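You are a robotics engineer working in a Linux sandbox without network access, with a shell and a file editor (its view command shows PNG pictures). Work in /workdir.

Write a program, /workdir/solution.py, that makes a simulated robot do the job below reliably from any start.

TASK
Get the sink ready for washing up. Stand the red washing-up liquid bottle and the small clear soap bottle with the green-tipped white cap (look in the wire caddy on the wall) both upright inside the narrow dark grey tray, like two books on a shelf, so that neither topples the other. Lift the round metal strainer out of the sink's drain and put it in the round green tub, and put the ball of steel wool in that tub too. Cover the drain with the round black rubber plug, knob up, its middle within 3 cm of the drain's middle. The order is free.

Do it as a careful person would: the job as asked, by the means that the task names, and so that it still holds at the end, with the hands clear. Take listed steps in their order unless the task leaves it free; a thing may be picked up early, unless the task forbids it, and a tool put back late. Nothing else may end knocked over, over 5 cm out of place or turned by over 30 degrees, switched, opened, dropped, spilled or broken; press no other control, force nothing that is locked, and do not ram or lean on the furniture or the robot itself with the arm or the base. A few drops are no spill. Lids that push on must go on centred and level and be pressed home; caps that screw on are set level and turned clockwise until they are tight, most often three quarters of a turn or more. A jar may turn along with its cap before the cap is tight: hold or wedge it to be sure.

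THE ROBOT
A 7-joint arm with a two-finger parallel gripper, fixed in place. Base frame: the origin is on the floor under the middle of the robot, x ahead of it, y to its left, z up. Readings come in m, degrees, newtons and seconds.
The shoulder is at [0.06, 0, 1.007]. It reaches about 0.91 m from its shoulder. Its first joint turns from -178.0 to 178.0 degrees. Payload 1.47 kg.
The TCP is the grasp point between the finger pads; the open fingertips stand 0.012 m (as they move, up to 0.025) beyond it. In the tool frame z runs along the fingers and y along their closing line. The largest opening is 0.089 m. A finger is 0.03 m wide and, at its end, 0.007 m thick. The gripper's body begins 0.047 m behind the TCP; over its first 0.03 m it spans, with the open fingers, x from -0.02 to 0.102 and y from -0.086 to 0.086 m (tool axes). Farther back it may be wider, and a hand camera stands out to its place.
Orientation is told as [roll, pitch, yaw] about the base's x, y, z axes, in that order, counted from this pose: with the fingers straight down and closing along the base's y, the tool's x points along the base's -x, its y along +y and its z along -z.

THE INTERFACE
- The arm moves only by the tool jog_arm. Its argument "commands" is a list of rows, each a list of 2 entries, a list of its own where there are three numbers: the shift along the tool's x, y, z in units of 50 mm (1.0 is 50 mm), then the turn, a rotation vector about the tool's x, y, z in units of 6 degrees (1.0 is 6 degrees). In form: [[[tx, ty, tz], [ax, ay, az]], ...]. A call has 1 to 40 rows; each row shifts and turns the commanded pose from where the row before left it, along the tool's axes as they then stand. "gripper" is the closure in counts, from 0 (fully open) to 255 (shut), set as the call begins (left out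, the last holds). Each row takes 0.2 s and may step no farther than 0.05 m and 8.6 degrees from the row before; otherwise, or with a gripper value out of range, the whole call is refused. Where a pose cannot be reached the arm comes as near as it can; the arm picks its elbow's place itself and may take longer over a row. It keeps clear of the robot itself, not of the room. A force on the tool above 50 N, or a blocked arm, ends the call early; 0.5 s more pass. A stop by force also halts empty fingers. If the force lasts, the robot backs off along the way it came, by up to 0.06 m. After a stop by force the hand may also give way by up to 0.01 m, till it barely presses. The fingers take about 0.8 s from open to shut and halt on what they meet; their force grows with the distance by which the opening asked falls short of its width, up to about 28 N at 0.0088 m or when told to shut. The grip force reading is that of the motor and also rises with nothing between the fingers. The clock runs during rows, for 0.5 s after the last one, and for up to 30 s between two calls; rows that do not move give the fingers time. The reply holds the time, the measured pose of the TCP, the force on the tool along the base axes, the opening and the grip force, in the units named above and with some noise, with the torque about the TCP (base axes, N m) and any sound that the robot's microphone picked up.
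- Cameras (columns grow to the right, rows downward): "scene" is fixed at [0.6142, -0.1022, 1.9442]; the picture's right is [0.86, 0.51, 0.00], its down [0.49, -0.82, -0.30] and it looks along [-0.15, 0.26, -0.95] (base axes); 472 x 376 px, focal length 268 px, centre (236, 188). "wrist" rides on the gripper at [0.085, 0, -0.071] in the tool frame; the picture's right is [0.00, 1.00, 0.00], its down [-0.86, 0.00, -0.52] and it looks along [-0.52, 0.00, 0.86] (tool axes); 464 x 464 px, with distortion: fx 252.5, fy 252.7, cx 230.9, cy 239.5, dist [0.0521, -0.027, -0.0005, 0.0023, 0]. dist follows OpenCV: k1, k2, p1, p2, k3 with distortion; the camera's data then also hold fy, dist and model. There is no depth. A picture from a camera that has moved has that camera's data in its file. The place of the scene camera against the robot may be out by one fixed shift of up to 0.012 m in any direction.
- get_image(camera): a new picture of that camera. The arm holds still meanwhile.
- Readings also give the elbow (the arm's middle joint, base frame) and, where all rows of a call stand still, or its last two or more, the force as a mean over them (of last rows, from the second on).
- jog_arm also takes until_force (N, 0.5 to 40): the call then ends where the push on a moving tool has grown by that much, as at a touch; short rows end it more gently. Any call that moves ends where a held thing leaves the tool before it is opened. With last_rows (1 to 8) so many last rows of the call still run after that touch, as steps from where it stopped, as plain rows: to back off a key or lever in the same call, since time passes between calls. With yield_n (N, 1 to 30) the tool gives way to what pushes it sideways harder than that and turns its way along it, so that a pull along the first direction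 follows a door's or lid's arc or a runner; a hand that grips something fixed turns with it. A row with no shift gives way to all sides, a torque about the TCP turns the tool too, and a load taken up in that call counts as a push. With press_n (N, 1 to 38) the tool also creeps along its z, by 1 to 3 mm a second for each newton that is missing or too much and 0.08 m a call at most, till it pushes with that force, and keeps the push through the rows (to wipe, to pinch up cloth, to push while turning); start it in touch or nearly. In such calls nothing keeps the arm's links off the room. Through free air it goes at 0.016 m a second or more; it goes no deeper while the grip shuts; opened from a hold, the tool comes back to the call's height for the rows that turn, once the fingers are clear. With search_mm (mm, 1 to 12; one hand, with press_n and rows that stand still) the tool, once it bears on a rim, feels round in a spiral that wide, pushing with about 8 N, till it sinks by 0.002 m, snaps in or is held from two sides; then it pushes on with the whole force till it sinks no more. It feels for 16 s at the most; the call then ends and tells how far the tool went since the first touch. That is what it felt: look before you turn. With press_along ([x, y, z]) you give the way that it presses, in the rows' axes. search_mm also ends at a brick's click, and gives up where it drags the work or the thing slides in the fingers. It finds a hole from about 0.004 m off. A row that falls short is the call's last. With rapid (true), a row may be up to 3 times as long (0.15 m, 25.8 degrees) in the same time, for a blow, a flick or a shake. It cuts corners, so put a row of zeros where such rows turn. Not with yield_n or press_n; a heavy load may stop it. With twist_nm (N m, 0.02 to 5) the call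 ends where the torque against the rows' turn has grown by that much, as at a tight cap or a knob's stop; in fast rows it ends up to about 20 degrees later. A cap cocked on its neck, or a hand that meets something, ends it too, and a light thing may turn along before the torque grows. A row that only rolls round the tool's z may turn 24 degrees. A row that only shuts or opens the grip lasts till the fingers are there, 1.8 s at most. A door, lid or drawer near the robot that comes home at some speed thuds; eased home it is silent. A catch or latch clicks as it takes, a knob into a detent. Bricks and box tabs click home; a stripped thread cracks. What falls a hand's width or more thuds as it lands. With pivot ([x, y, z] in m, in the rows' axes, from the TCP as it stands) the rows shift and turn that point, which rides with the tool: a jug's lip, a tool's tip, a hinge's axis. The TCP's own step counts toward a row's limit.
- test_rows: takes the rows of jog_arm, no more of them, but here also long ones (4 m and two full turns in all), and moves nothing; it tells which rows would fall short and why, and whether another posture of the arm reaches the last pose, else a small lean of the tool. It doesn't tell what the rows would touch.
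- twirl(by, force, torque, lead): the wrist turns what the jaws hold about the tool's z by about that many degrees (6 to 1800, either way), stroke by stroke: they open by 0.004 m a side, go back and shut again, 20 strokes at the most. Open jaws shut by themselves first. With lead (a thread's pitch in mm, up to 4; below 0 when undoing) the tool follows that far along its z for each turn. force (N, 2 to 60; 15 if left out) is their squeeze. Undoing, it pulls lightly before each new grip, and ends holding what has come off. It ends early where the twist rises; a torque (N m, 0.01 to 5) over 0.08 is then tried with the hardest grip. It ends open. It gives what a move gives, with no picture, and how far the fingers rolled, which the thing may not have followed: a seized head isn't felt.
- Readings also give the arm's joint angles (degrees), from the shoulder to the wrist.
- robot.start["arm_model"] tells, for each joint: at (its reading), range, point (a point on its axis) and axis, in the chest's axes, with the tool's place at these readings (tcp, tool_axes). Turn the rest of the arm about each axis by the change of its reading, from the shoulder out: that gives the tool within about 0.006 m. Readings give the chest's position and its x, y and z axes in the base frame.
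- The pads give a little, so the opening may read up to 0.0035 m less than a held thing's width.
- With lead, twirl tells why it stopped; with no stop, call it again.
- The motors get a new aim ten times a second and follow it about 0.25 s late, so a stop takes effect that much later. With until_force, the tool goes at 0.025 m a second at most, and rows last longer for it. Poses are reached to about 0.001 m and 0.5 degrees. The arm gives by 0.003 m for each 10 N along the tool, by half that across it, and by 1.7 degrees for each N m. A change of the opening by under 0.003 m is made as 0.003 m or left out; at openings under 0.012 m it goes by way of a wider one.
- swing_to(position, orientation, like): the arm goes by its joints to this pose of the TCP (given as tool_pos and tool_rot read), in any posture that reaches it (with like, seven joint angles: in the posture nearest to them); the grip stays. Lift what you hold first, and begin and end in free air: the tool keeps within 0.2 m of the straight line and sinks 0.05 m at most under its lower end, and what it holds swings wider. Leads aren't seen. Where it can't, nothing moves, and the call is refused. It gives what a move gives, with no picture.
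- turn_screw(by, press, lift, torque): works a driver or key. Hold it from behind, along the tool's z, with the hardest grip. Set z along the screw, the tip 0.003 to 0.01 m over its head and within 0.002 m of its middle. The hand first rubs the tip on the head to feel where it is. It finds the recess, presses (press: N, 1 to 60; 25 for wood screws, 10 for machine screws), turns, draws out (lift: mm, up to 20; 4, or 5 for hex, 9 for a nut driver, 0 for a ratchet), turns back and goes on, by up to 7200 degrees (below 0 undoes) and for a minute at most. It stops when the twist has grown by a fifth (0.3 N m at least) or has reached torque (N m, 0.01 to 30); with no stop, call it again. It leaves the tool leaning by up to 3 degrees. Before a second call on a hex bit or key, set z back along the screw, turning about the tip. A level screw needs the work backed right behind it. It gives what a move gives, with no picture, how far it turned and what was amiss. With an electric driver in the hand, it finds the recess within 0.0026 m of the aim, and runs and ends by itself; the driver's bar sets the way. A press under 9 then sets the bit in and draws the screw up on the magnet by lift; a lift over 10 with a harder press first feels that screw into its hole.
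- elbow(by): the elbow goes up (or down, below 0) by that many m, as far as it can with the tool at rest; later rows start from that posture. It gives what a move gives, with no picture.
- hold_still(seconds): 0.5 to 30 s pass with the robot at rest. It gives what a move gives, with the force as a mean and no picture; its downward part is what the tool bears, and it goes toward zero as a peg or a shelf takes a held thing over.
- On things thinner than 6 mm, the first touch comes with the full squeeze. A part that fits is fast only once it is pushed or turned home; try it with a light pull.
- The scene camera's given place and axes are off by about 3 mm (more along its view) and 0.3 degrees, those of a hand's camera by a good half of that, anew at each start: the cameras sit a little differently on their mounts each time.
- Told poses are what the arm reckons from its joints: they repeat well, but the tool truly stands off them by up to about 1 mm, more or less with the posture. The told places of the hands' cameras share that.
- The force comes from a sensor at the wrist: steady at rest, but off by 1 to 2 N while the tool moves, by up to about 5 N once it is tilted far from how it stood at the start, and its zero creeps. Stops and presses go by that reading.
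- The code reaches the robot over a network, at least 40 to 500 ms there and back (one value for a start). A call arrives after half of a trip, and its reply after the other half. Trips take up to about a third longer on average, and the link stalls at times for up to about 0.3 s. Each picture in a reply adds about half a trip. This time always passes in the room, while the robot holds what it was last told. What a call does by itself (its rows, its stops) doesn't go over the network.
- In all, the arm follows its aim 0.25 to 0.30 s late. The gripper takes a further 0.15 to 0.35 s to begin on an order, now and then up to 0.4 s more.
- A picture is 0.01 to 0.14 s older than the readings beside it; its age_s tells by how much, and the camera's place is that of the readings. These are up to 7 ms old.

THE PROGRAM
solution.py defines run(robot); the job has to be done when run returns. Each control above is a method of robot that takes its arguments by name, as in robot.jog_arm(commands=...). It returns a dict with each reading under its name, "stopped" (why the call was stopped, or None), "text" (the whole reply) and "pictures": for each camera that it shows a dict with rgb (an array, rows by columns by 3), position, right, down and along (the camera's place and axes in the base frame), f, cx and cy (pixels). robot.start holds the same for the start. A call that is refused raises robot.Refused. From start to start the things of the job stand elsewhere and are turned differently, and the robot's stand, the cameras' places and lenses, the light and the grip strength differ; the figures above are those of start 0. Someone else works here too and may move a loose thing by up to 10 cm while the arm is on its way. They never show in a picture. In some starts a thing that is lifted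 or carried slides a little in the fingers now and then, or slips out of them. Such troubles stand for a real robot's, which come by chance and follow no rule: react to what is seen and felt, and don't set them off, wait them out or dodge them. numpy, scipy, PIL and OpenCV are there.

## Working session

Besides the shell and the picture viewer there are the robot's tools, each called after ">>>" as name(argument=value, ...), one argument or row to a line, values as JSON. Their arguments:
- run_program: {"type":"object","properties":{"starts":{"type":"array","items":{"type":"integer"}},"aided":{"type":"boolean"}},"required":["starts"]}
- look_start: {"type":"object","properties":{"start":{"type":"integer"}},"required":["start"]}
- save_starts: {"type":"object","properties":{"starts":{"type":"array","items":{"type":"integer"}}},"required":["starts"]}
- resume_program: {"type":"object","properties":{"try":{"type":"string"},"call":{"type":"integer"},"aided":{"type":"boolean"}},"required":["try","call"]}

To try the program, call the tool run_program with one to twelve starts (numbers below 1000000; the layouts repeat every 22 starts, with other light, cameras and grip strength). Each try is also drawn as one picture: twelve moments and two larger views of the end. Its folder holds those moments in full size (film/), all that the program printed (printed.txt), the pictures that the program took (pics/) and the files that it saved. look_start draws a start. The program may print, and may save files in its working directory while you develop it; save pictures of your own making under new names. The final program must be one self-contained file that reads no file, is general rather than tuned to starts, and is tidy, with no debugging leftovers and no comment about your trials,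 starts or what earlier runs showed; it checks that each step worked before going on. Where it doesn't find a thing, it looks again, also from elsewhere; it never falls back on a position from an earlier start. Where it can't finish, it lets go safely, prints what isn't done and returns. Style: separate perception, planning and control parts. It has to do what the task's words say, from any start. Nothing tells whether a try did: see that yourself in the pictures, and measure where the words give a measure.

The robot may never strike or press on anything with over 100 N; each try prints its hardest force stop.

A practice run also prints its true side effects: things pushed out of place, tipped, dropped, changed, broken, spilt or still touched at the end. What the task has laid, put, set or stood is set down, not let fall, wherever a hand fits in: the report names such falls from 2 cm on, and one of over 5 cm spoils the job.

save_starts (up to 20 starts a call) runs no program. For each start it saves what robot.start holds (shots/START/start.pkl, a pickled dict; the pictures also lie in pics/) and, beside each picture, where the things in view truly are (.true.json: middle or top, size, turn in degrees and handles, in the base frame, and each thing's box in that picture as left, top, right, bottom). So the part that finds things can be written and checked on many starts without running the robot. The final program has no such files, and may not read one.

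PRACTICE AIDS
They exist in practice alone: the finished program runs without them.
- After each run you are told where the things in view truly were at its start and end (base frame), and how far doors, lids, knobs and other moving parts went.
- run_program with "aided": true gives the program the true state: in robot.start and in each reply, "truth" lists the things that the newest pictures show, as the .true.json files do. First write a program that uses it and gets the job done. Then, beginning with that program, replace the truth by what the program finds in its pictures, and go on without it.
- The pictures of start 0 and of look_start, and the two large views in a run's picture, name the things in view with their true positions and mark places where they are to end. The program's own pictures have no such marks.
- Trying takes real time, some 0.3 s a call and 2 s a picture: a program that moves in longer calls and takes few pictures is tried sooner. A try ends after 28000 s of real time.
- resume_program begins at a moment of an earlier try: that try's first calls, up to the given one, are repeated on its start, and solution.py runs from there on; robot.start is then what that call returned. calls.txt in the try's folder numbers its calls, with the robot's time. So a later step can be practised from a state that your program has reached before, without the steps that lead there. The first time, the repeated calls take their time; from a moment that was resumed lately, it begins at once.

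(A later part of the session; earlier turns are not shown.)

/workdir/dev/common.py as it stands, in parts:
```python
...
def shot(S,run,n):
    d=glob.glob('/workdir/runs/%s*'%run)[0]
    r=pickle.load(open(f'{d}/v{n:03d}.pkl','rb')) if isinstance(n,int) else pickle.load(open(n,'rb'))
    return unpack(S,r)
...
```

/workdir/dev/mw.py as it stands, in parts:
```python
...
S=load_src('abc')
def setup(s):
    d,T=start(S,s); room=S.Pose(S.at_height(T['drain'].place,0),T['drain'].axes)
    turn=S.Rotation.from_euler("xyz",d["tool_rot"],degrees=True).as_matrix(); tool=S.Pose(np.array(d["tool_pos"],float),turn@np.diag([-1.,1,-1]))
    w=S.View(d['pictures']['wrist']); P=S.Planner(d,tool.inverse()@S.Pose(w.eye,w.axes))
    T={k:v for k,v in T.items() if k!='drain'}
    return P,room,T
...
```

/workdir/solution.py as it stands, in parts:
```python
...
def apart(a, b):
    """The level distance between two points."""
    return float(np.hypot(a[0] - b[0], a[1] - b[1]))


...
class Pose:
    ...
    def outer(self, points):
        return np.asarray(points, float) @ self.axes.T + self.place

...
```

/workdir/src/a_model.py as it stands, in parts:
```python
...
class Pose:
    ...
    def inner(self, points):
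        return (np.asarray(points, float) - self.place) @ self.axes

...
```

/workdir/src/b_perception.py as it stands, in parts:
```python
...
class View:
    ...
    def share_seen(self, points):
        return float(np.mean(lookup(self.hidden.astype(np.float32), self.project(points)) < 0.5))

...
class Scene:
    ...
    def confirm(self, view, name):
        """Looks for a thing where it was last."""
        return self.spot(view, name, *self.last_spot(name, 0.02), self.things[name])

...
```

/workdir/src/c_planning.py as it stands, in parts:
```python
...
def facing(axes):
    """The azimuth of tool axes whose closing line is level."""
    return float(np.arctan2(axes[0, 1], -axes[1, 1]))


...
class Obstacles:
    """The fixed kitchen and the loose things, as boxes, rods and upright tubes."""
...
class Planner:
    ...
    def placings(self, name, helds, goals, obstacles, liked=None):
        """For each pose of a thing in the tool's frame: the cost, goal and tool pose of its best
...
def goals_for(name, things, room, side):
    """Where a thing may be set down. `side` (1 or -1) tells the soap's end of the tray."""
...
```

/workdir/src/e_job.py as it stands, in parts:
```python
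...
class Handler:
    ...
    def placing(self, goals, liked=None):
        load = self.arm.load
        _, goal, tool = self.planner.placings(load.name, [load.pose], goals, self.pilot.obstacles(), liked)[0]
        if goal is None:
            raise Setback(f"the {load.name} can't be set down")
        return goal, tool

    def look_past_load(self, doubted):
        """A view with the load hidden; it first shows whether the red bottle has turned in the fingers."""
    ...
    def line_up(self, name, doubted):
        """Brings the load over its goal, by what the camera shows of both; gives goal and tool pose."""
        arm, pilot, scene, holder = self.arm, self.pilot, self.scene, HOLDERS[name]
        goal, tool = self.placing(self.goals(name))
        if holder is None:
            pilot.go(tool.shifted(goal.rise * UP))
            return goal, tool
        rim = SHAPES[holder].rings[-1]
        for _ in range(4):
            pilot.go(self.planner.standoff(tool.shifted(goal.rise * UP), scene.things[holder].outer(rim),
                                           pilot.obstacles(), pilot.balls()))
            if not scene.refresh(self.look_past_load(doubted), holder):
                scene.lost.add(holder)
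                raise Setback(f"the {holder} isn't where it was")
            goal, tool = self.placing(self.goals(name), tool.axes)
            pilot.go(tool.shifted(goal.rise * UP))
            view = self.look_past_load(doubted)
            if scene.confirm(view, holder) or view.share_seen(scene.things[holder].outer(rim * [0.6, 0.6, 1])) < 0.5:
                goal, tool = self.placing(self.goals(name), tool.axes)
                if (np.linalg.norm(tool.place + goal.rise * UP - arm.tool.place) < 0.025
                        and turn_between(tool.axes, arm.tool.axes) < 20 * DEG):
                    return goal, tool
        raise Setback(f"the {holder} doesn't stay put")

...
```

```bash
cd /workdir; cat src/b_perception.py
```

```text
# ======================================================================================
# Perception
# ======================================================================================

def blur(image, sigma):
    return cv2.GaussianBlur(image, (0, 0), sigma)


def lookup(image, pixels):
    """Bilinear values of an image at pixels of any array shape; NaN outside it."""
    flat = np.asarray(pixels, np.float32).reshape(-1, 2)
    rows = -(-len(flat) // 1024)
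    grid = np.resize(flat, (max(rows, 1), 1024, 2)) if len(flat) else np.zeros((1, 1, 2), np.float32)
    values = cv2.remap(image, grid, None, cv2.INTER_LINEAR, borderMode=cv2.BORDER_CONSTANT,
                       borderValue=np.nan)
    return values.ravel()[:len(flat)].reshape(np.shape(pixels)[:-1])


def white_balanced(rgb):
    """A picture without its colour cast; most of the kitchen is grey."""
    levels = np.log(rgb[::4, ::4].reshape(-1, 3) + 6)
    tints = (levels - levels.mean(axis=1, keepdims=True))[(levels.min(axis=1) > 3.7) & (levels.max(axis=1) < 5.5)]
    cast = np.zeros(3)
    for spread in (0.25, 0.12):
        greys = tints[np.linalg.norm(tints - cast, axis=1) < spread]
        cast = np.median(greys, axis=0) if len(greys) > 100 else cast
    return (rgb * np.exp(-cast)).astype(np.float32)


class View:
    """A picture with its camera; parts that the hand or other things cover can be hidden."""

    def __init__(self, picture):
        self.rgb = white_balanced(np.asarray(picture["rgb"], np.float32))
        self.eye = np.array(picture["position"], float)
        self.axes = Rotation.from_matrix(
            np.array([picture["right"], picture["down"], picture["along"]]).T).as_matrix()
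        self.focal = np.array([picture["f"], picture.get("fy", picture["f"])], float)
        self.centre = np.array([picture["cx"], picture["cy"]], float)
        self.distortion = np.array(picture.get("dist", np.zeros(5)), float)
        self.hidden = np.zeros(self.rgb.shape[:2], np.uint8)
        self._cues = {}

    def project(self, points):
        seen = (np.asarray(points, float) - self.eye) @ self.axes
        depth = np.maximum(seen[..., 2], 1e-3)
        x, y = seen[..., 0] / depth, seen[..., 1] / depth
        k1, k2, p1, p2, k3 = self.distortion
        r = np.minimum(x * x + y * y, 2.0)
        gain = 1 + r * (k1 + r * (k2 + r * k3))
        xc, yc = np.clip(x, -1.5, 1.5), np.clip(y, -1.5, 1.5)
        bent = np.stack([x * gain + 2 * p1 * xc * yc + p2 * (r + 2 * xc * xc),
                         y * gain + p1 * (r + 2 * yc * yc) + 2 * p2 * xc * yc], axis=-1)
        return np.clip(bent * self.focal + self.centre, -8000, 8000)

    def ray(self, pixel):
        matrix = np.array([[self.focal[0], 0, self.centre[0]], [0, self.focal[1], self.centre[1]],
                           [0, 0, 1]])
        x, y = cv2.undistortPoints(np.array([[pixel]], float), matrix, self.distortion).ravel()
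        return unit(self.axes @ [x, y, 1.0])

    def on_level(self, pixel, z):
        ray = self.ray(pixel)
        return self.eye + ray * (z - self.eye[2]) / min(ray[2], -1e-3)

    def pixel_size(self, point):
        return max(float((point - self.eye) @ self.axes[:, 2]), 0.02) / self.focal[0]

    def hide(self, points, margin=3):
        hull = cv2.convexHull(np.round(self.project(points)).astype(np.int32))
        cv2.fillConvexPoly(self.hidden, hull, 1)
        cv2.polylines(self.hidden, [hull], True, 1, 2 * margin)

    def hide_hand(self, tool, opening):
        gap, tip = opening / 2, fingertip(opening)
        for side in (-1, 1):
            finger = [(gap, tip), (gap + 0.008, tip), (gap, tip - 0.045), (gap + 0.016, tip - 0.045)]
            links = [(gap, tip - 0.035), (gap + 0.022, tip - 0.035), (0.01, -0.055),
                     (gap / 2 + 0.064, -0.048)]
            for corners, half in ((finger, 0.016), (links, 0.02)):
                self.hide(tool.outer([(x, side * y, z) for y, z in corners for x in (-half, half)]))
        self.hide(tool.outer(list(product((-0.03, 0.023), (-0.05, 0.05), (-0.046, -0.07)))))

    def without(self, points):
        """The same view, with one more body hidden."""
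        other = copy(self)
        other.hidden = self.hidden.copy()
        other.hide(points, margin=2)
        return other

    def share_seen(self, points):
        return float(np.mean(lookup(self.hidden.astype(np.float32), self.project(points)) < 0.5))

    def cue(self, name):
        """An image that is high on things of one look, and NaN where the view is hidden."""
        if name not in self._cues:
            self._cues[name] = self._make_cue(name).astype(np.float32)
        return np.where(self.hidden > 0, np.float32(np.nan), self._cues[name])

    def _make_cue(self, name):
        r, g, b = np.moveaxis(blur(self.rgb, 0.6) + 6, -1, 0)
        grey = np.log((r + g + b) / 3)
        if name == "wiry":
            rough = np.sqrt(blur((grey - blur(grey, 2.0)) ** 2, 1.5))
            return 3 * rough - blur(grey, 1.2)
        return {"grey": lambda: grey,
                "dark": lambda: -grey,
                "slate": lambda: 5 * np.clip(blur(np.log(b / g), 0.8), -0.15, 0.2) - grey,
                "white": lambda: np.log(np.minimum(np.minimum(r, g), b)),
                "red": lambda: (r - np.maximum(g, b)) / (r + g),
                "green": lambda: (g - r) / (r + g)}[name]()

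    def plan(self, name, frame, rectangle, z, step):
        """A cue as seen from straight above on one level, indexed [y, x] in the frame's axes."""
        x, y = np.meshgrid(np.arange(rectangle[0], rectangle[1], step),
                           np.arange(rectangle[2], rectangle[3], step))
        points = frame.outer(np.stack([x, y, np.full_like(x, z - frame.place[2])], axis=-1))
        return lookup(self.cue(name), self.project(points))


@dataclass(frozen=True)
class Sighting:
    pose: Pose
    support: float      # share of the visible outline that lies on a fitting edge
    visible: float      # share of the outline that is in view

    @property
    def merit(self):
        return self.support * min(1.0, 0.4 + self.visible)


def outline(view, shape, pose, count=90):
    """Points of a shape's outline in a view (in the shape's frame) and their outward normals."""
    pixels = view.project(pose.outer(shape.points))
    corners = cv2.convexHull(pixels.astype(np.float32), returnPoints=False).ravel()
    corners = np.append(corners, corners[0])
    sides = np.diff(pixels[corners], axis=0)
    run = np.concatenate([[0], np.cumsum(np.linalg.norm(sides, axis=1))])
    stations = (np.arange(count) + 0.5) * run[-1] / count
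    side = np.clip(np.searchsorted(run, stations) - 1, 0, len(sides) - 1)
    share = (stations - run[side]) / np.maximum(run[side + 1] - run[side], 1e-9)
    a, b = shape.points[corners[side]], shape.points[corners[side + 1]]
    depth_a, depth_b = ((pose.outer(p) - view.eye) @ view.axes[:, 2] for p in (a, b))
    share = share * depth_a / (share * depth_a + (1 - share) * depth_b + 1e-12)
    normals = unit(np.c_[sides[side, 1], -sides[side, 0]])
    inward = np.sum((pixels[corners[side]] - pixels.mean(axis=0)) * normals, axis=1) < 0
    return a + share[:, None] * (b - a), np.where(inward[:, None], -normals, normals)


def nearest_edges(image, pixels, normals, reach, contrast, either_way=False):
    """Along each normal, where the cue falls best: the offsets, the drops, and what is in view."""
    offsets = np.arange(-np.ceil(reach) - 1.5, np.ceil(reach) + 1.75, 0.5)
    profile = lookup(image, pixels[:, None] + offsets[None, :, None] * normals[:, None])
    drop = profile[:, :-6] - profile[:, 6:]
    drop = np.abs(drop) if either_way else drop
    offsets = offsets[3:-3]
    visible = np.isfinite(drop[:, len(offsets) // 2])
    drop = np.nan_to_num(drop)
    best = np.argmax(np.minimum(drop, 2 * contrast + 0.2 * drop)
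                     * (1 - 0.4 * (offsets / offsets[-1]) ** 2), axis=1)
    best = np.clip(best, 1, len(offsets) - 2)
    before, peak, after = (drop[np.arange(len(drop)), best + k] for k in (-1, 0, 1))
    fine = np.clip(0.5 * (before - after) / np.minimum(before - 2 * peak + after, -1e-6), -1, 1)
    return offsets[best] + 0.5 * fine, peak, visible


def nudged(pose, change, pivot):
    """A pose turned about a point by change[3:] and shifted by change[:3], all in its own axes."""
    turn = Rotation.from_rotvec(change[3:]).as_matrix()
    return pose @ Pose(pivot - turn @ pivot + change[:3], turn)


STANDING = np.array([0.03, 0.03, 0, 0, 0, 0.5])
HANGING = np.array([0.003, 0.003, 0.003, 0.05, 0.05, 0.2])
LYING = np.array([0.03, 0, 0.03, 0, 0.5, 0])
SLANTING = np.array([0.03, 0.03, 0.03, 0.5, 0.5, 0])


def fit_edges(parts, pose, freedom=STANDING, reaches=(0.014, 0.008, 0.004, 0.002, 0.002),
              pivot=(0, 0, 0)):
    """Moves a pose until the model's lines lie on the pictures' edges.

    Each part is (view, cue, contrast, lines, either_way); lines(view, pose) gives points in the
    model's frame and their normals in the picture. `freedom` holds the expected spread of the
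    shift and of the turn; 0 keeps one fixed.
    """
    free = np.flatnonzero(freedom)
    moved = np.zeros(len(free))
    images = [view.cue(cue) for view, cue, *_ in parts]
    support = visible = 0.0
    for reach in reaches:
        slopes, misses, weights, seen, scales = [], [], [], [], []
        for image, (view, _, contrast, lines, either_way) in zip(images, parts):
            points, normals = lines(view, pose)
            pixels = view.project(pose.outer(points))
            span = np.clip(reach / view.pixel_size(pose.outer(points.mean(axis=0))), 2.5, 30)
            miss, drop, in_view = nearest_edges(image, pixels, normals, span, contrast, either_way)
            slopes.append(np.stack([
                np.sum((view.project(nudged(pose, 1e-4 * np.eye(6)[k], pivot).outer(points))
                        - pixels) * normals, axis=1) / 1e-4 for k in free], axis=1))
            misses.append(miss)
            weights.append(np.clip(2 * drop / contrast - 0.7, 0, 1) * in_view)
            seen.append(in_view)
            scales.append(np.full(len(miss), max(0.25 * span, 0.8)))
        slope, miss, weight, seen, scale = map(np.concatenate, (slopes, misses, weights, seen, scales))
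        prior, change = np.diag(9 / freedom[free] ** 2), np.zeros(len(free))
        for _ in range(5):
            trust = weight / (1 + ((miss - slope @ change) / scale) ** 2) ** 2
            change = np.linalg.solve(slope.T @ (slope * trust[:, None]) + prior,
                                     slope.T @ (trust * miss) - prior @ moved)
        moved += change
        step = np.zeros(6)
        step[free] = change
        pose = nudged(pose, step, pivot)
        on_edge = weight * (np.abs(miss - slope @ change) < 1.8)
        support, visible = on_edge.sum() / max(seen.sum(), 1), seen.mean()
    return Sighting(pose, float(support), float(visible))


def shape_parts(views, shape):
    return [(view, shape.cue, shape.contrast, lambda v, p: outline(v, shape, p), False)
            for view in views]


def likely_poses(view, shape, room, rectangle, z, count=3):
    """The best places in a rectangle for a shape that stands at height z, from a coarse search."""
    step, pad = 0.004, 0.3
    area = np.array(rectangle) + [-pad, pad, -pad, pad]
    plan = view.plan(shape.cue, room, area, z, step)
    eye = room.inner(view.eye)
    grid = 0.005 if shape.half[0] < 0.03 else 0.008
    spots = np.stack(np.meshgrid(np.arange(rectangle[0], rectangle[1], grid),
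                                 np.arange(rectangle[2], rectangle[3], grid)), axis=-1).reshape(-1, 2)
    zoom = (eye[2] - z) / np.maximum(eye[2] - z - shape.sections[:, 0], 0.03)
    turns = 1 if shape.is_round else int(np.pi * shape.half[0] / 0.015)
    found = []
    for yaw in np.arange(turns) * np.pi / turns:
        rings = (shape.rings[:, ::2] @ about_z(yaw).T)[..., :2]
        normals = shape.normals[::2] @ about_z(yaw)[:2, :2].T
        shadows = eye[:2] + (spots[:, None, None] + rings - eye[:2]) * zoom[:, None, None]
        outermost = np.argmax(np.sum(shadows * normals, axis=-1), axis=1)
        rim = np.take_along_axis(shadows, outermost[:, None, :, None], axis=1)[:, 0]
        inside, outside = (lookup(plan, (rim + d * normals - area[::2]) / step) for d in (-0.008, 0.008))
        drop = np.clip((inside - outside) / shape.contrast, -1.5, 1.5)
        score = np.nansum(drop, axis=1) / np.maximum(np.isfinite(drop).sum(axis=1), 0.7 * len(normals))
        found += [(score[k], spots[k], yaw) for k in np.argsort(-score)[:60]]
    chosen = []
    for score, spot, yaw in sorted(found, key=lambda item: -item[0]):
        if score > 0.3 and len(chosen) < count and all(apart(spot, s) > 0.025 for s, _ in chosen):
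            chosen.append((spot, yaw))
    return [room @ Pose.level(*spot, z, yaw) for spot, yaw in chosen]


def sink_lines():
    """Points and normals of the sink's rim and the counter's front edge, about the drain."""
    x0, x1, y0, y1 = SINK_RIM
    edges = [((x0, y0), (x0, y1)), ((x1, y0), (x1, 0.1)), ((x0, y0), (x1, y0)), ((x0, y1), (x1, y1)),
             ((WORKTOP[0], -0.6), (WORKTOP[0], 0.4))]
    points, normals = [], []
    for a, b in np.array(edges):
        along = np.linspace(a, b, int(np.linalg.norm(b - a) / 0.012))[1:-1]
        points.append(np.c_[along, np.full(len(along), COUNTER_Z + 0.001)])
        normals.append(np.tile(unit(np.array([(b - a)[1], (a - b)[0], 0])), (len(along), 1)))
    return np.vstack(points), np.vstack(normals)


def fit_room(views, room, reaches):
    points, normals = sink_lines()

    def lines(view, pose):
        tangent = (view.project(pose.outer(points + 0.002 * np.cross(UP, normals)))
                   - view.project(pose.outer(points)))
        return points, unit(np.c_[tangent[:, 1], -tangent[:, 0]])

    return fit_edges([(view, "grey", 0.12, lines, True) for view in views], room, reaches=reaches)


def find_room(view):
    """The kitchen's frame (under the drain, x to the wall), from the sink's edges in one view."""
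    step, area = 0.005, (-0.9, 1.7, -1.5, 1.5)
    plan = view.plan("grey", Pose(np.zeros(3)), area, COUNTER_Z, step)
    gy, gx = np.gradient(blur(plan, 0.8))
    slope = np.nan_to_num(gx + 1j * gy)
    grain = slope ** 2 / (np.abs(slope) ** 2 + 0.03 ** 2)
    spectrum = np.fft.fft2(blur(grain.real, 1.0) + 1j * blur(grain.imag, 1.0))
    points, normals = sink_lines()
    turn = np.linspace(0, 2 * np.pi, 120, endpoint=False)
    ring = np.c_[np.cos(turn), np.sin(turn)]
    ring /= (np.abs(ring) ** 6).sum(axis=1, keepdims=True) ** (1 / 6)
    middle, half = np.reshape(BASIN, (2, 2)).mean(axis=1), np.diff(np.reshape(BASIN, (2, 2))).ravel() / 2
    points = np.vstack([points[:, :2], middle + ring * half])
    normals = np.vstack([normals[:, :2], unit(ring ** 5 / half)])
    found = []
    for yaw in np.arange(-100, 101, 2) * DEG:
        cells = np.round(points @ about_z(yaw)[:2, :2].T / step).astype(int)
        pattern = np.zeros(plan.shape, complex)
< truncated lines 297-386 >
...ne, unless it is doubted or plainly wrong."""
    seen = fit_red(view, expected, HANGING)
    differs = (apart(seen.pose.place, expected.place) > 0.014
               or abs(wrap(seen.pose.yaw - expected.yaw)) > 12 * DEG)
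    return seen.pose if seen.support > 0.5 and (doubted or differs) else expected


def green_spots(view):
    """Middles and radii (pixels) of the compact green spots in a view."""
    green = np.nan_to_num(view.cue("green")) > 0.17
    green = cv2.morphologyEx(green.astype(np.uint8), cv2.MORPH_OPEN, np.ones((3, 3), np.uint8))
    spots = []
    for contour in cv2.findContours(green, cv2.RETR_EXTERNAL, cv2.CHAIN_APPROX_NONE)[0]:
        middle, radius = cv2.minEnclosingCircle(contour)
        if radius > 2 and cv2.contourArea(contour) > 0.4 * np.pi * radius ** 2:
            spots.append((np.array(middle), radius))
    return spots


def find_soap(view, room, rectangle, z):
    """Sightings of the soap bottle standing at height z, by its green tip on a white cap."""
    sightings = []
    for middle, radius in green_spots(view):
        tip = view.on_level(middle, z + 0.117)
        if within(room.inner(tip), rectangle, 0.02) and 0.007 < radius * view.pixel_size(tip) < 0.016:
            sighting = fit_edges(shape_parts([view], SOAP_TIP), Pose(at_height(tip, z)),
                                 STANDING * [1, 1, 0, 0, 0, 0], (0.004, 0.002, 0.002))
            collar = sighting.pose.outer(SOAP_CAP.rings[1] * [0.95, 0.95, 1])
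            collar = view.project(collar[np.argsort(np.linalg.norm(collar - view.eye, axis=1))[:12]])
            tint = np.abs(lookup(view.cue("green"), collar)) + np.maximum(lookup(view.cue("red"), collar), 0)
            sightings.append(replace(sighting, support=sighting.support * np.mean(~(tint > 0.15))))
    return sightings


def soap_yaw(views, place):
    """The turn at which the standing soap bottle's faint outline shows best in the views."""
    yaws = np.arange(0, 180, 4) * DEG
    scores = np.zeros(len(yaws))
    for view in views:
        view = view.without(Pose(place).outer(SOAP_CAP.points))
        grey = view.cue("grey")
        for k, yaw in enumerate(yaws):
            pose = Pose(place, about_z(yaw))
            points, normals = outline(view, SHAPES["soap"], pose)
            pixels = view.project(pose.outer(points))
            along = normals[:, ::-1] * [1, -1]
            across, lengthwise = (
                np.stack([lookup(grey, pixels + (d + 1) * way) - lookup(grey, pixels + (d - 1) * way)
                          for d in (-1.5, 0, 1.5)]) for way in (normals, along))
            grain = (across ** 2 - lengthwise ** 2) / (across ** 2 + lengthwise ** 2 + 0.05 ** 2)
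            if np.isfinite(grain).any():
                scores[k] += np.nanmean(grain)
    return yaws[np.argmax(scores)]


def fit_lying_soap(views, pose, freedom=LYING):
    """Fits the lying soap bottle near a pose; its outline may be lighter or darker than the floor."""
    body, cap = SHAPES["soap"], SOAP_CAP
    for stage in ((0.012, 0.007), (0.004, 0.002, 0.002)):
        parts = [(view, "green", SOAP_TIP.contrast, lambda v, p: outline(v, SOAP_TIP, p, 24), False) for view in views]
        for view in views:
            masked = view.without(pose.outer(np.vstack([cap.rings[0], body.rings[-1]])))
            parts += [(masked, "grey", 0.14, lambda v, p: outline(v, body, p), True),
                      (masked, "white", 0.2, lambda v, p: outline(v, cap, p, 30), True)]
        sighting = fit_edges(parts, pose, freedom, stage, pivot=MARKS["soap"] * UP)
        pose = sighting.pose
    return sighting


def fit_lying(view, name, pose):
    return fit_red(view, pose, LYING) if name == "red" else fit_lying_soap([view], pose)


def find_lying(view, name, room, rectangle, z):
    """Sightings of a bottle lying on the level z, tried every way round on each patch of its colour."""
    cue, level, least, most = ("red", 0.22, 0.06, 0.13) if name == "red" else ("green", 0.15, 0.003, 0.016)
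    step, area = 0.0015, np.array(rectangle) + [-0.1, 0.1, -0.1, 0.1]
    coloured = np.nan_to_num(view.plan(cue, room, area, z + SHAPES[name].half[1], step)) > level
    sightings = []
    for patch in cv2.findContours(coloured.astype(np.uint8), cv2.RETR_EXTERNAL, cv2.CHAIN_APPROX_NONE)[0]:
        middle, radius = cv2.minEnclosingCircle(patch)
        spot = area[::2] + step * np.array(middle)
        if least < step * radius < most and within(spot, rectangle, 0.03):
            sightings += [fit_lying(view, name, laid(name, room.outer([*spot, z]), bearing))
                          for bearing in np.arange(0, 360, 10) * DEG]
    return sightings


def slanting_soap(views, pose):
    """The sighting, from several views, of the soap bottle that the first view shows lying at a pose.

    Either of its ends may dip, as into the drain.
    """
    pixel, floor = views[0].project(pose.outer(MARKS["soap"] * UP)), footing("soap", pose)[2]
    sightings = []
    for bearing, pitch in product(np.arange(0, 360, 15) * DEG, np.radians([-35, -12, 5, 35])):
        tip, axes = views[0].on_level(pixel, floor + 0.013 + 0.07 * np.sin(pitch)), lying_axes(bearing, pitch)
        sightings.append(fit_lying_soap(views, Pose(tip - MARKS["soap"] * axes[:, 2], axes), SLANTING))
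    return max(sightings, key=lambda sighting: sighting.merit)


def find_rings(view, guess, radii, reach):
    """The common middle of rings on the level of `guess`, and how clearly they show (0 to 1)."""
    step, half = 0.001, reach + radii[1] + 0.012
    plan = view.plan("grey", Pose(at_height(guess, 0)), (-half, half, -half, half), guess[2], step)
    turn = np.linspace(0, 2 * np.pi, 40, endpoint=False)
    ways = np.c_[np.cos(turn), np.sin(turn)]
    middle = np.zeros(2)
    for grid, span in ((0.0025, reach), (0.0007, 0.004)):
        gy, gx = np.gradient(blur(plan, 0.5 + 0.4 * grid / step))
        strength = np.sqrt(gx ** 2 + gy ** 2 + 0.03 ** 2)
        ticks = np.arange(-span, span + grid / 2, grid)
        middles = middle + np.stack(np.meshgrid(ticks, ticks), axis=-1).reshape(-1, 2)
        spokes = np.arange(*radii, 0.5 * grid + 0.0005)[:, None, None] * ways
        cells = (middles[:, None, None] + spokes + half) / step
        radial = lookup(gx / strength, cells) * ways[:, 0] + lookup(gy / strength, cells) * ways[:, 1]
        share = np.nansum(radial, axis=2) / np.maximum(np.isfinite(radial).sum(axis=2), 26)
        scores = np.mean(share ** 4, axis=1) ** 0.25
        middle = middles[np.argmax(scores)]
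    return guess + [*middle, 0], float(scores.max())


def mesh_share(view, middle, radius=0.028):
    """The share of a level disc that shows a fine pattern, as of holes or wire, not just edges."""
    ticks = np.arange(-radius - 0.005, radius + 0.005, 0.001)
    plan = view.plan("grey", Pose(at_height(middle, 0)), (ticks[0], ticks[-1] + 0.0005) * 2, middle[2], 0.001)
    disc = np.isfinite(plan) & (np.hypot(*np.meshgrid(ticks, ticks)) < radius)
    if disc.sum() < 0.35 * np.pi * (radius / 0.001) ** 2:
        return 0.0
    gy, gx = np.nan_to_num(np.gradient(blur(plan, 0.7)))
    xx, xy, yy = (blur(product, 2.5) for product in (gx * gx, gx * gy, gy * gy))
    mean, lopsided = (xx + yy) / 2, np.hypot((xx - yy) / 2, xy)
    return float(np.mean(((mean - lopsided > 0.013 ** 2) & (lopsided < 0.8 * mean))[disc]))


def find_strainer(view, room, rectangle, z):
    """Sightings of the strainer with its foot at height z, by its round flange and its mesh."""
    corner, size = np.array(rectangle[::2]), np.subtract(rectangle[1::2], rectangle[::2])
    counts = np.ceil(size / 0.07).astype(int)
    plain = 0.5 if counts.max() == 1 else 0.62      # a wide search meets more look-alikes
    sightings = []
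    for patch in np.ndindex(*counts):
        guess = room.outer([*(corner + np.add(patch, 0.5) * size / counts), z + 0.025])
        middle, clarity = find_rings(view, guess, (0.039, 0.051), max(size / counts) / 2)
        support = min(1.0, clarity / plain) ** 2 * mesh_share(view, at_height(middle, z + 0.003))
        if apart(room.inner(middle), COLANDER) > 0.16 and (z < BASIN_Z or apart(middle, room.place) > 0.03):
            sightings.append(Sighting(Pose(at_height(middle, z)), support, 1.0))
    return sightings


def tub_contents(view, tub):
    """The middle and the width of all that isn't green inside the tub."""
    step, reach, z = 0.001, 0.08, TUB_FLOOR_Z + 0.02
    plan = view.plan("green", Pose(at_height(tub.place, 0)), (-reach, reach) * 2, z, step)
    x, y = np.meshgrid(*[np.arange(-reach, reach, step)] * 2)
    eye = view.eye - tub.place
    share = (eye[2] - SHAPES["tub"].height) / (view.eye[2] - z)
    inside = np.hypot(eye[0] + share * (x - eye[0]), eye[1] + share * (y - eye[1])) < 0.069
    inside &= (np.hypot(x, y) < 0.07) & np.isfinite(plan)
    if inside.sum() < 1000:
        return tub.place, 0.0
    odd = inside & (plan < 0.5 * np.percentile(plan[inside], 80))
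    odd = cv2.morphologyEx(odd.astype(np.uint8), cv2.MORPH_OPEN, np.ones((3, 3), np.uint8))
    if odd.sum() < 100:
        return tub.place, 0.0
    hull = cv2.convexHull(cv2.findNonZero(odd))
    middle = np.array(cv2.minEnclosingCircle(hull)[0]) * step - reach
    return tub.place + [*middle, 0], 2 * step * np.sqrt(cv2.contourArea(hull) / np.pi)


def find_thing(view, name, room, rectangle, z, expected=None):
    """The best sighting of a thing on the level z within a rectangle, or None.

    A bottle may stand or lie there, unless one of the two is expected.
    """
    if expected and expected.lies:
        sightings = [fit_lying(view, name, expected)]
    elif name == "soap":
        sightings = find_soap(view, room, rectangle, z)
    elif name == "strainer":
        sightings = find_strainer(view, room, rectangle, z)
    else:
        shape = SHAPES[name]
        guesses = likely_poses(view, shape, room, rectangle, z) + ([expected] if expected else [])
        sightings = find_red(view, guesses) if name == "red" else [fit_shape(view, shape, g) for g in guesses]
    if name in CAPS and expected is None and np.isclose(z, (COUNTER_Z, BASIN_Z)).any():
        sightings += find_lying(view, name, room, rectangle, z)
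    return max((sighting for sighting in sightings if room.inner(sighting.pose.place)[1] > WORKTOP[2]),
               key=lambda sighting: sighting.merit - 0.1 * sighting.pose.lies, default=None)


class Scene:
    """What is known of the kitchen: its frame, and where each loose thing was last."""

    SURE = {"tray": 0.38, "tub": 0.33, "plug": 0.45, "red": 0.45, "wool": 0.45, "soap": 0.45, "strainer": 0.5}
    WIDTH_IN_TUB = {"wool": 0.032, "strainer": 0.07}

    def __init__(self):
        self.room, self.things = None, {}
        self.lost = set(SHAPES)     # these have to be seen before their poses are trusted

    def around(self, point, reach):
        x, y, _ = self.room.inner(point)
        return x - reach, x + reach, y - reach, y + reach

    def contents(self, holder):
        return [name for name in HOLDERS if HOLDERS[name] == holder and {name, holder} <= set(self.things)
                and stands_in(holder, self.things[holder], self.things[name].place)]

    def is_done(self, name):
        if name in self.lost:
            return False
        if name == "plug":
            return apart(self.things[name].place, self.room.place) < 0.02
        return name in self.contents(HOLDERS[name])

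    def note(self, name, pose):
        for inside in self.contents(name):
            self.things[inside] = self.things[inside].shifted(pose.place - self.things[name].place)
        self.things[name] = pose
        self.lost.discard(name)

    def expect(self, name, pose):
        """Notes that a thing was let go at a pose: it should rest on whatever is under it."""
        foot = footing(name, pose)
        spot, z = self.room.inner(foot), COUNTER_Z
        if within(spot, CADDY):
            z = CADDY_Z
        elif apart(spot, (0, 0)) < 0.03 and name not in CAPS:
            z = STRAINER_SEAT_Z if name == "strainer" else DRAIN_Z
        elif within(spot, BASIN):
            z = BASIN_Z
        for holder, floor in (("tray", TRAY_FLOOR_Z), ("tub", TUB_FLOOR_Z)):
            if holder in self.things and stands_in(holder, self.things[holder], foot):
                z = floor
        foot = at_height(foot, z)
        lies = name in CAPS and pose.lies
        self.things[name] = laid(name, foot, pose.bearing) if lies else Pose(foot, about_z(pose.yaw))
        self.lost.add(name)

    def spot(self, view, name, rectangle, z, expected=None):
        """Looks for a thing within a rectangle, and notes its pose if it is there."""
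        confusing = () if name in CAPS else SHAPES if name == "strainer" and np.isclose(z, COUNTER_Z) else CAPS
        for other in set(confusing) & set(self.things) - {name}:
            view = view.without(self.things[other].outer(bulk(other)))
        if np.isclose(z, TUB_FLOOR_Z) and name in self.WIDTH_IN_TUB:
            middle, width = tub_contents(view, self.things["tub"])
            pose, seen = Pose(at_height(middle, z)), width > self.WIDTH_IN_TUB[name]
        else:
            sighting = find_thing(view, name, self.room, rectangle, z, expected)
            pose, seen = sighting and sighting.pose, sighting and sighting.merit > self.SURE[name]
        if seen:
            before = self.things.get(name, pose)
            turn_unseen = name == "soap" and not (pose.lies or before.lies)
            self.note(name, replace(pose, axes=before.axes) if turn_unseen else pose)
        return bool(seen)

    def last_spot(self, name, reach):
        """A rectangle about the place where a thing was last, and the height of its floor."""
        foot = footing(name, self.things[name])
        return self.around(foot, reach), foot[2]

    def confirm(self, view, name):
        """Looks for a thing where it was last."""
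        return self.spot(view, name, *self.last_spot(name, 0.02), self.things[name])

    def refresh(self, view, name):
        """Looks for a thing where it was last, and then further round."""
        return self.confirm(view, name) or self.spot(view, name, *self.last_spot(name, 0.12))

    def haunts(self, name):
        """Where a thing may be: rectangles and their heights, the likeliest first."""
        haunts = [self.last_spot(name, 0.11)] if name in self.things else []
        if name == "soap":
            haunts.append((CADDY, CADDY_Z))
        if name == "strainer":
            haunts.append((self.around(self.room.place, 0.02), STRAINER_SEAT_Z))
        x0, x1, y0, y1 = WORKTOP
        haunts += [((x0, x1, y, y + 0.36), COUNTER_Z) for y in (y1 - 0.36, y0)]
        if HOLDERS.get(name) == "tub" and "tub" in self.things and not self.is_done("strainer"):
            haunts.append((self.around(self.things["tub"].place, 0.045), TUB_FLOOR_Z))
        haunts += [(BASIN_FLOOR, BASIN_Z)] * (name in HOLDERS)
        return sorted(haunts, key=lambda haunt: abs(haunt[1] - haunts[0][1]) > 0.05)
```

```bash
cd /workdir; cat > dev/lu.py <<'E'
import sys; sys.path.insert(0,'/workdir/dev')
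from mw import *
P,room,T=setup(6)
liked=None
for n in range(10,19):
    r=shot(S,'023_start6',n)
    t=r['tool']; print(n,r['tag'],'tool',r['room'].inner(t.place),'az %.0f lean %.0f'%(np.degrees(S.facing(t.axes)-r['room'].yaw),np.degrees(np.arccos(-t.axes[2,2]))),'tub',r['room'].inner(r['things']['tub'].place))
    if r['load']:
        goals=S.goals_for('wool',r['things'],r['room'],1)
        c,g,tool=P.placings('wool',[r['load'].pose],goals,S.Obstacles(r['room'],r['things']),t.axes)[0]
        print('     plan',round(c,2),g.beyond,g.rise,r['room'].inner(tool.place+g.rise*S.UP),'az %.0f lean %.0f'%(np.degrees(S.facing(tool.axes)-r['room'].yaw),np.degrees(np.arccos(-tool.axes[2,2]))))
E
python3 dev/lu.py
```

```text
10 place/line_up/look_past_load tool [-0.2533 -0.707   0.953 ] az -39 lean 36 tub [-0.1962 -0.7483  0.82  ]
     plan 3.86 0.031 0.069 [-0.1834 -0.7632  0.9333] az -39 lean 36
11 place/line_up/look_past_load tool [-0.1846 -0.7642  0.9328] az -39 lean 36 tub [-0.1976 -0.7493  0.82  ]
     plan 3.75 0.031 0.069 [-0.1848 -0.7643  0.9333] az -39 lean 36
12 place/line_up/look_past_load tool [-0.2769 -0.6898  0.9535] az -39 lean 30 tub [-0.1974 -0.7498  0.82  ]
     plan 5.06 0.0 0.069 [-0.2071 -0.7466  0.9333] az -39 lean 30
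13 place/line_up/look_past_load tool [-0.1847 -0.764   0.933 ] az -39 lean 36 tub [-0.1977 -0.7493  0.82  ]
     plan 3.75 0.031 0.069 [-0.1849 -0.7642  0.9333] az -39 lean 36
14 place/line_up/look_past_load tool [-0.2772 -0.6899  0.9537] az -39 lean 30 tub [-0.1969 -0.7494  0.82  ]
     plan 5.09 0.0 0.069 [-0.2066 -0.7463  0.9333] az -39 lean 30
15 place/line_up/look_past_load tool [-0.185  -0.7639  0.9328] az -39 lean 36 tub [-0.1979 -0.7495  0.82  ]
     plan 3.72 0.031 0.069 [-0.1852 -0.7644  0.9333] az -39 lean 36
16 place/line_up/look_past_load tool [-0.2775 -0.6903  0.9538] az -39 lean 30 tub [-0.197 -0.75   0.82 ]
     plan 5.07 0.0 0.069 [-0.2067 -0.7468  0.9333] az -39 lean 30
17 place/line_up/look_past_load tool [-0.185  -0.7643  0.9335] az -39 lean 36 tub [-0.1978 -0.7495  0.82  ]
     plan 3.73 0.031 0.069 [-0.185  -0.7644  0.9333] az -39 lean 36
18 free_hand/release tool [-0.1381 -0.4983  0.9357] az -85 lean 42 tub [-0.1968 -0.7494  0.82  ]
```

```bash
cd /workdir; python3 - <<'E'
p='src/e_job.py'; s=open(p).read()
old='''            view = self.look_past_load(doubted)
            if scene.confirm(view, holder) or view.share_seen(scene.things[holder].outer(rim * [0.6, 0.6, 1])) < 0.5:
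                goal, tool = self.placing(self.goals(name), tool.axes)
'''
new='''            view, aimed_at = self.look_past_load(doubted), scene.things[holder]
            if scene.confirm(view, holder) or view.share_seen(aimed_at.outer(rim * [0.6, 0.6, 1])) < 0.5:
                if holder == "tray" or apart(aimed_at.place, scene.things[holder].place) > 0.003:
                    goal, tool = self.placing(self.goals(name), tool.axes)
'''
assert old in s
open(p,'w').write(s.replace(old,new))
E
./build.sh; wc -l solution.py; python3 -c "import ast;ast.parse(open('solution.py').read())"; grep -n "_log\|pickle\|open(" solution.py; sed -n 290,392p src/b_perception.py
```

```text
1863 solution.py
    middle, half = np.reshape(BASIN, (2, 2)).mean(axis=1), np.diff(np.reshape(BASIN, (2, 2))).ravel() / 2
    points = np.vstack([points[:, :2], middle + ring * half])
    normals = np.vstack([normals[:, :2], unit(ring ** 5 / half)])
    found = []
    for yaw in np.arange(-100, 101, 2) * DEG:
        cells = np.round(points @ about_z(yaw)[:2, :2].T / step).astype(int)
        pattern = np.zeros(plan.shape, complex)
        np.add.at(pattern, (cells[:, 1], cells[:, 0]), (normals @ [1, 1j] * np.exp(1j * yaw)) ** 2)
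        score = np.fft.ifft2(spectrum * np.conj(np.fft.fft2(pattern))).real / len(points)
        row, column = np.unravel_index(np.argmax(score), score.shape)
        found.append((score[row, column], area[0] + column * step, area[2] + row * step, yaw))
    _, x, y, yaw = max(found)
    return fit_room([view], Pose.level(x, y, 0, yaw), (0.01, 0.006, 0.004))


def solidity(view, shape, pose):
    """How evenly the cue fills an outline, times how free of it the surroundings are."""
    points, normals = outline(view, shape, pose, 48)
    rim = view.project(pose.outer(points))
    middle, image = rim.mean(axis=0), view.cue(shape.cue)
    pixel = view.pixel_size(pose.place)
    shares = (0.8, 0.87, 0.93) if shape is SHAPES["tub"] else (0.3, 0.55, 0.8)
    inside = lookup(image, [middle + share * (rim - middle) for share in shares])
    outside = lookup(image, [rim + normals * (2 + gap / pixel) for gap in (0.004, 0.011, 0.018)])
    inside, outside = inside[np.isfinite(inside)], outside[np.isfinite(outside)]
    if min(len(inside), len(outside)) < 12:
        return 0.0
    high, low = np.median(inside), np.median(outside)
    split = low + min(0.5 * (high - low), 1.2 * shape.contrast)
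    return float(np.clip((high - low) / shape.contrast, 0, 1)
                 * np.mean(inside > split) * np.mean(outside < split))


def plug_likeness(view, pose):
    """How plain a disc of the plug's size is, given that a bright knob stands on its middle."""
    grey, rim = view.cue("grey"), SHAPES["plug"].rings[-1]
    face = lookup(grey, view.project(pose.outer([rim * [k, k, 1] for k in np.arange(0.5, 0.9, 0.075)])))
    knob = lookup(grey, view.project(pose.outer([rim * [k, k, 0] + 0.024 * UP for k in (0.03, 0.07, 0.11)])))
    spread = np.ptp(face, axis=0)
    spread, knob = spread[np.isfinite(spread)], knob[np.isfinite(knob)]
    if min(len(spread), len(knob)) < 12:
        return 0.0
    return float(np.mean(spread < 0.3) * (np.percentile(knob, 90) > np.nanmedian(face) + 0.3))


def wool_likeness(view, pose):
    """How much a spot looks like a dark ball full of glints, in calm surroundings."""
    ticks = np.arange(-0.05, 0.05, 0.001)
    radius = np.hypot(*np.meshgrid(ticks, ticks))
    plan = np.exp(view.plan("grey", Pose(pose.place), (-0.05, 0.05) * 2, pose.place[2] + 0.018, 0.001))
    seen = np.isfinite(plan)
    ball, ring = seen & (radius < 0.019), seen & (radius > 0.034) & (radius < 0.046)
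    if min(ball.sum(), ring.sum()) < 700:
        return 0.0
    light = np.median(plan[ring])
    plan = np.nan_to_num(plan / light)
    glints = plan - cv2.morphologyEx(plan, cv2.MORPH_OPEN, np.ones((9, 9), np.uint8)) > 0.13
    near_glint = cv2.dilate(glints.astype(np.uint8), np.ones((7, 7), np.uint8))
    darker = np.clip((0.95 - np.percentile(plan[ball], 25)) / 0.2, 0, 1)
    return float(near_glint[ball].mean() ** 2 * darker * (1 - near_glint[ring].mean()) ** 0.5)


def fit_shape(view, shape, pose):
    """Fits a standing shape near a pose; the merit also tells how well its inside looks right.

    The height floats during the fit, as the camera may be a little nearer or farther than told.
    """
    fit = fit_edges(shape_parts([view], shape), pose, STANDING + [0, 0, 0.005, 0, 0, 0])
    if shape is SHAPES["wool"]:
        support = min(fit.support / 0.55, 1) * wool_likeness(view, fit.pose)
    elif shape is SHAPES["plug"]:
        stands_out = solidity(view, shape, fit.pose) ** 0.7 if pose.place[2] > COUNTER_Z - 0.05 else 0.0
        support = fit.support * max(stands_out, plug_likeness(view, fit.pose))
    else:
        support = fit.support * solidity(view, shape, fit.pose) ** 0.7
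    return Sighting(Pose(at_height(fit.pose.place, pose.place[2]), fit.pose.axes), support, fit.visible)


def fit_red(view, pose, freedom=STANDING, reaches=(0.012, 0.006, 0.003, 0.002, 0.002)):
    """Fits the red bottle's body and its white cap together."""
    sighting = Sighting(pose, 0.0, 0.0)
    for stage in (reaches[:2], reaches[2:]):
        body = view.without(sighting.pose.outer(RED_CAP.points * [1.2, 1.2, 1]))
        parts = shape_parts([body], SHAPES["red"]) + [(
            view, "white", RED_CAP.contrast, lambda v, p: outline(v, RED_CAP, p, 36), False)]
        sighting = fit_edges(parts, sighting.pose, freedom, stage, pivot=(0, 0, 0.196))
    return sighting


def find_red(view, guesses):
    """Sightings of the red bottle standing near some poses, each tried at several turns."""
    return [fit_red(view, Pose(pose.place, about_z(turn) @ pose.axes))
            for pose in guesses for turn in np.arange(3) * np.pi / 3]


def red_hang(view, expected, doubted):
    """The pose of the held red bottle: the expected one, unless it is doubted or plainly wrong."""
    seen = fit_red(view, expected, HANGING)
    differs = (apart(seen.pose.place, expected.place) > 0.014
               or abs(wrap(seen.pose.yaw - expected.yaw)) > 12 * DEG)
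    return seen.pose if seen.support > 0.5 and (doubted or differs) else expected
```

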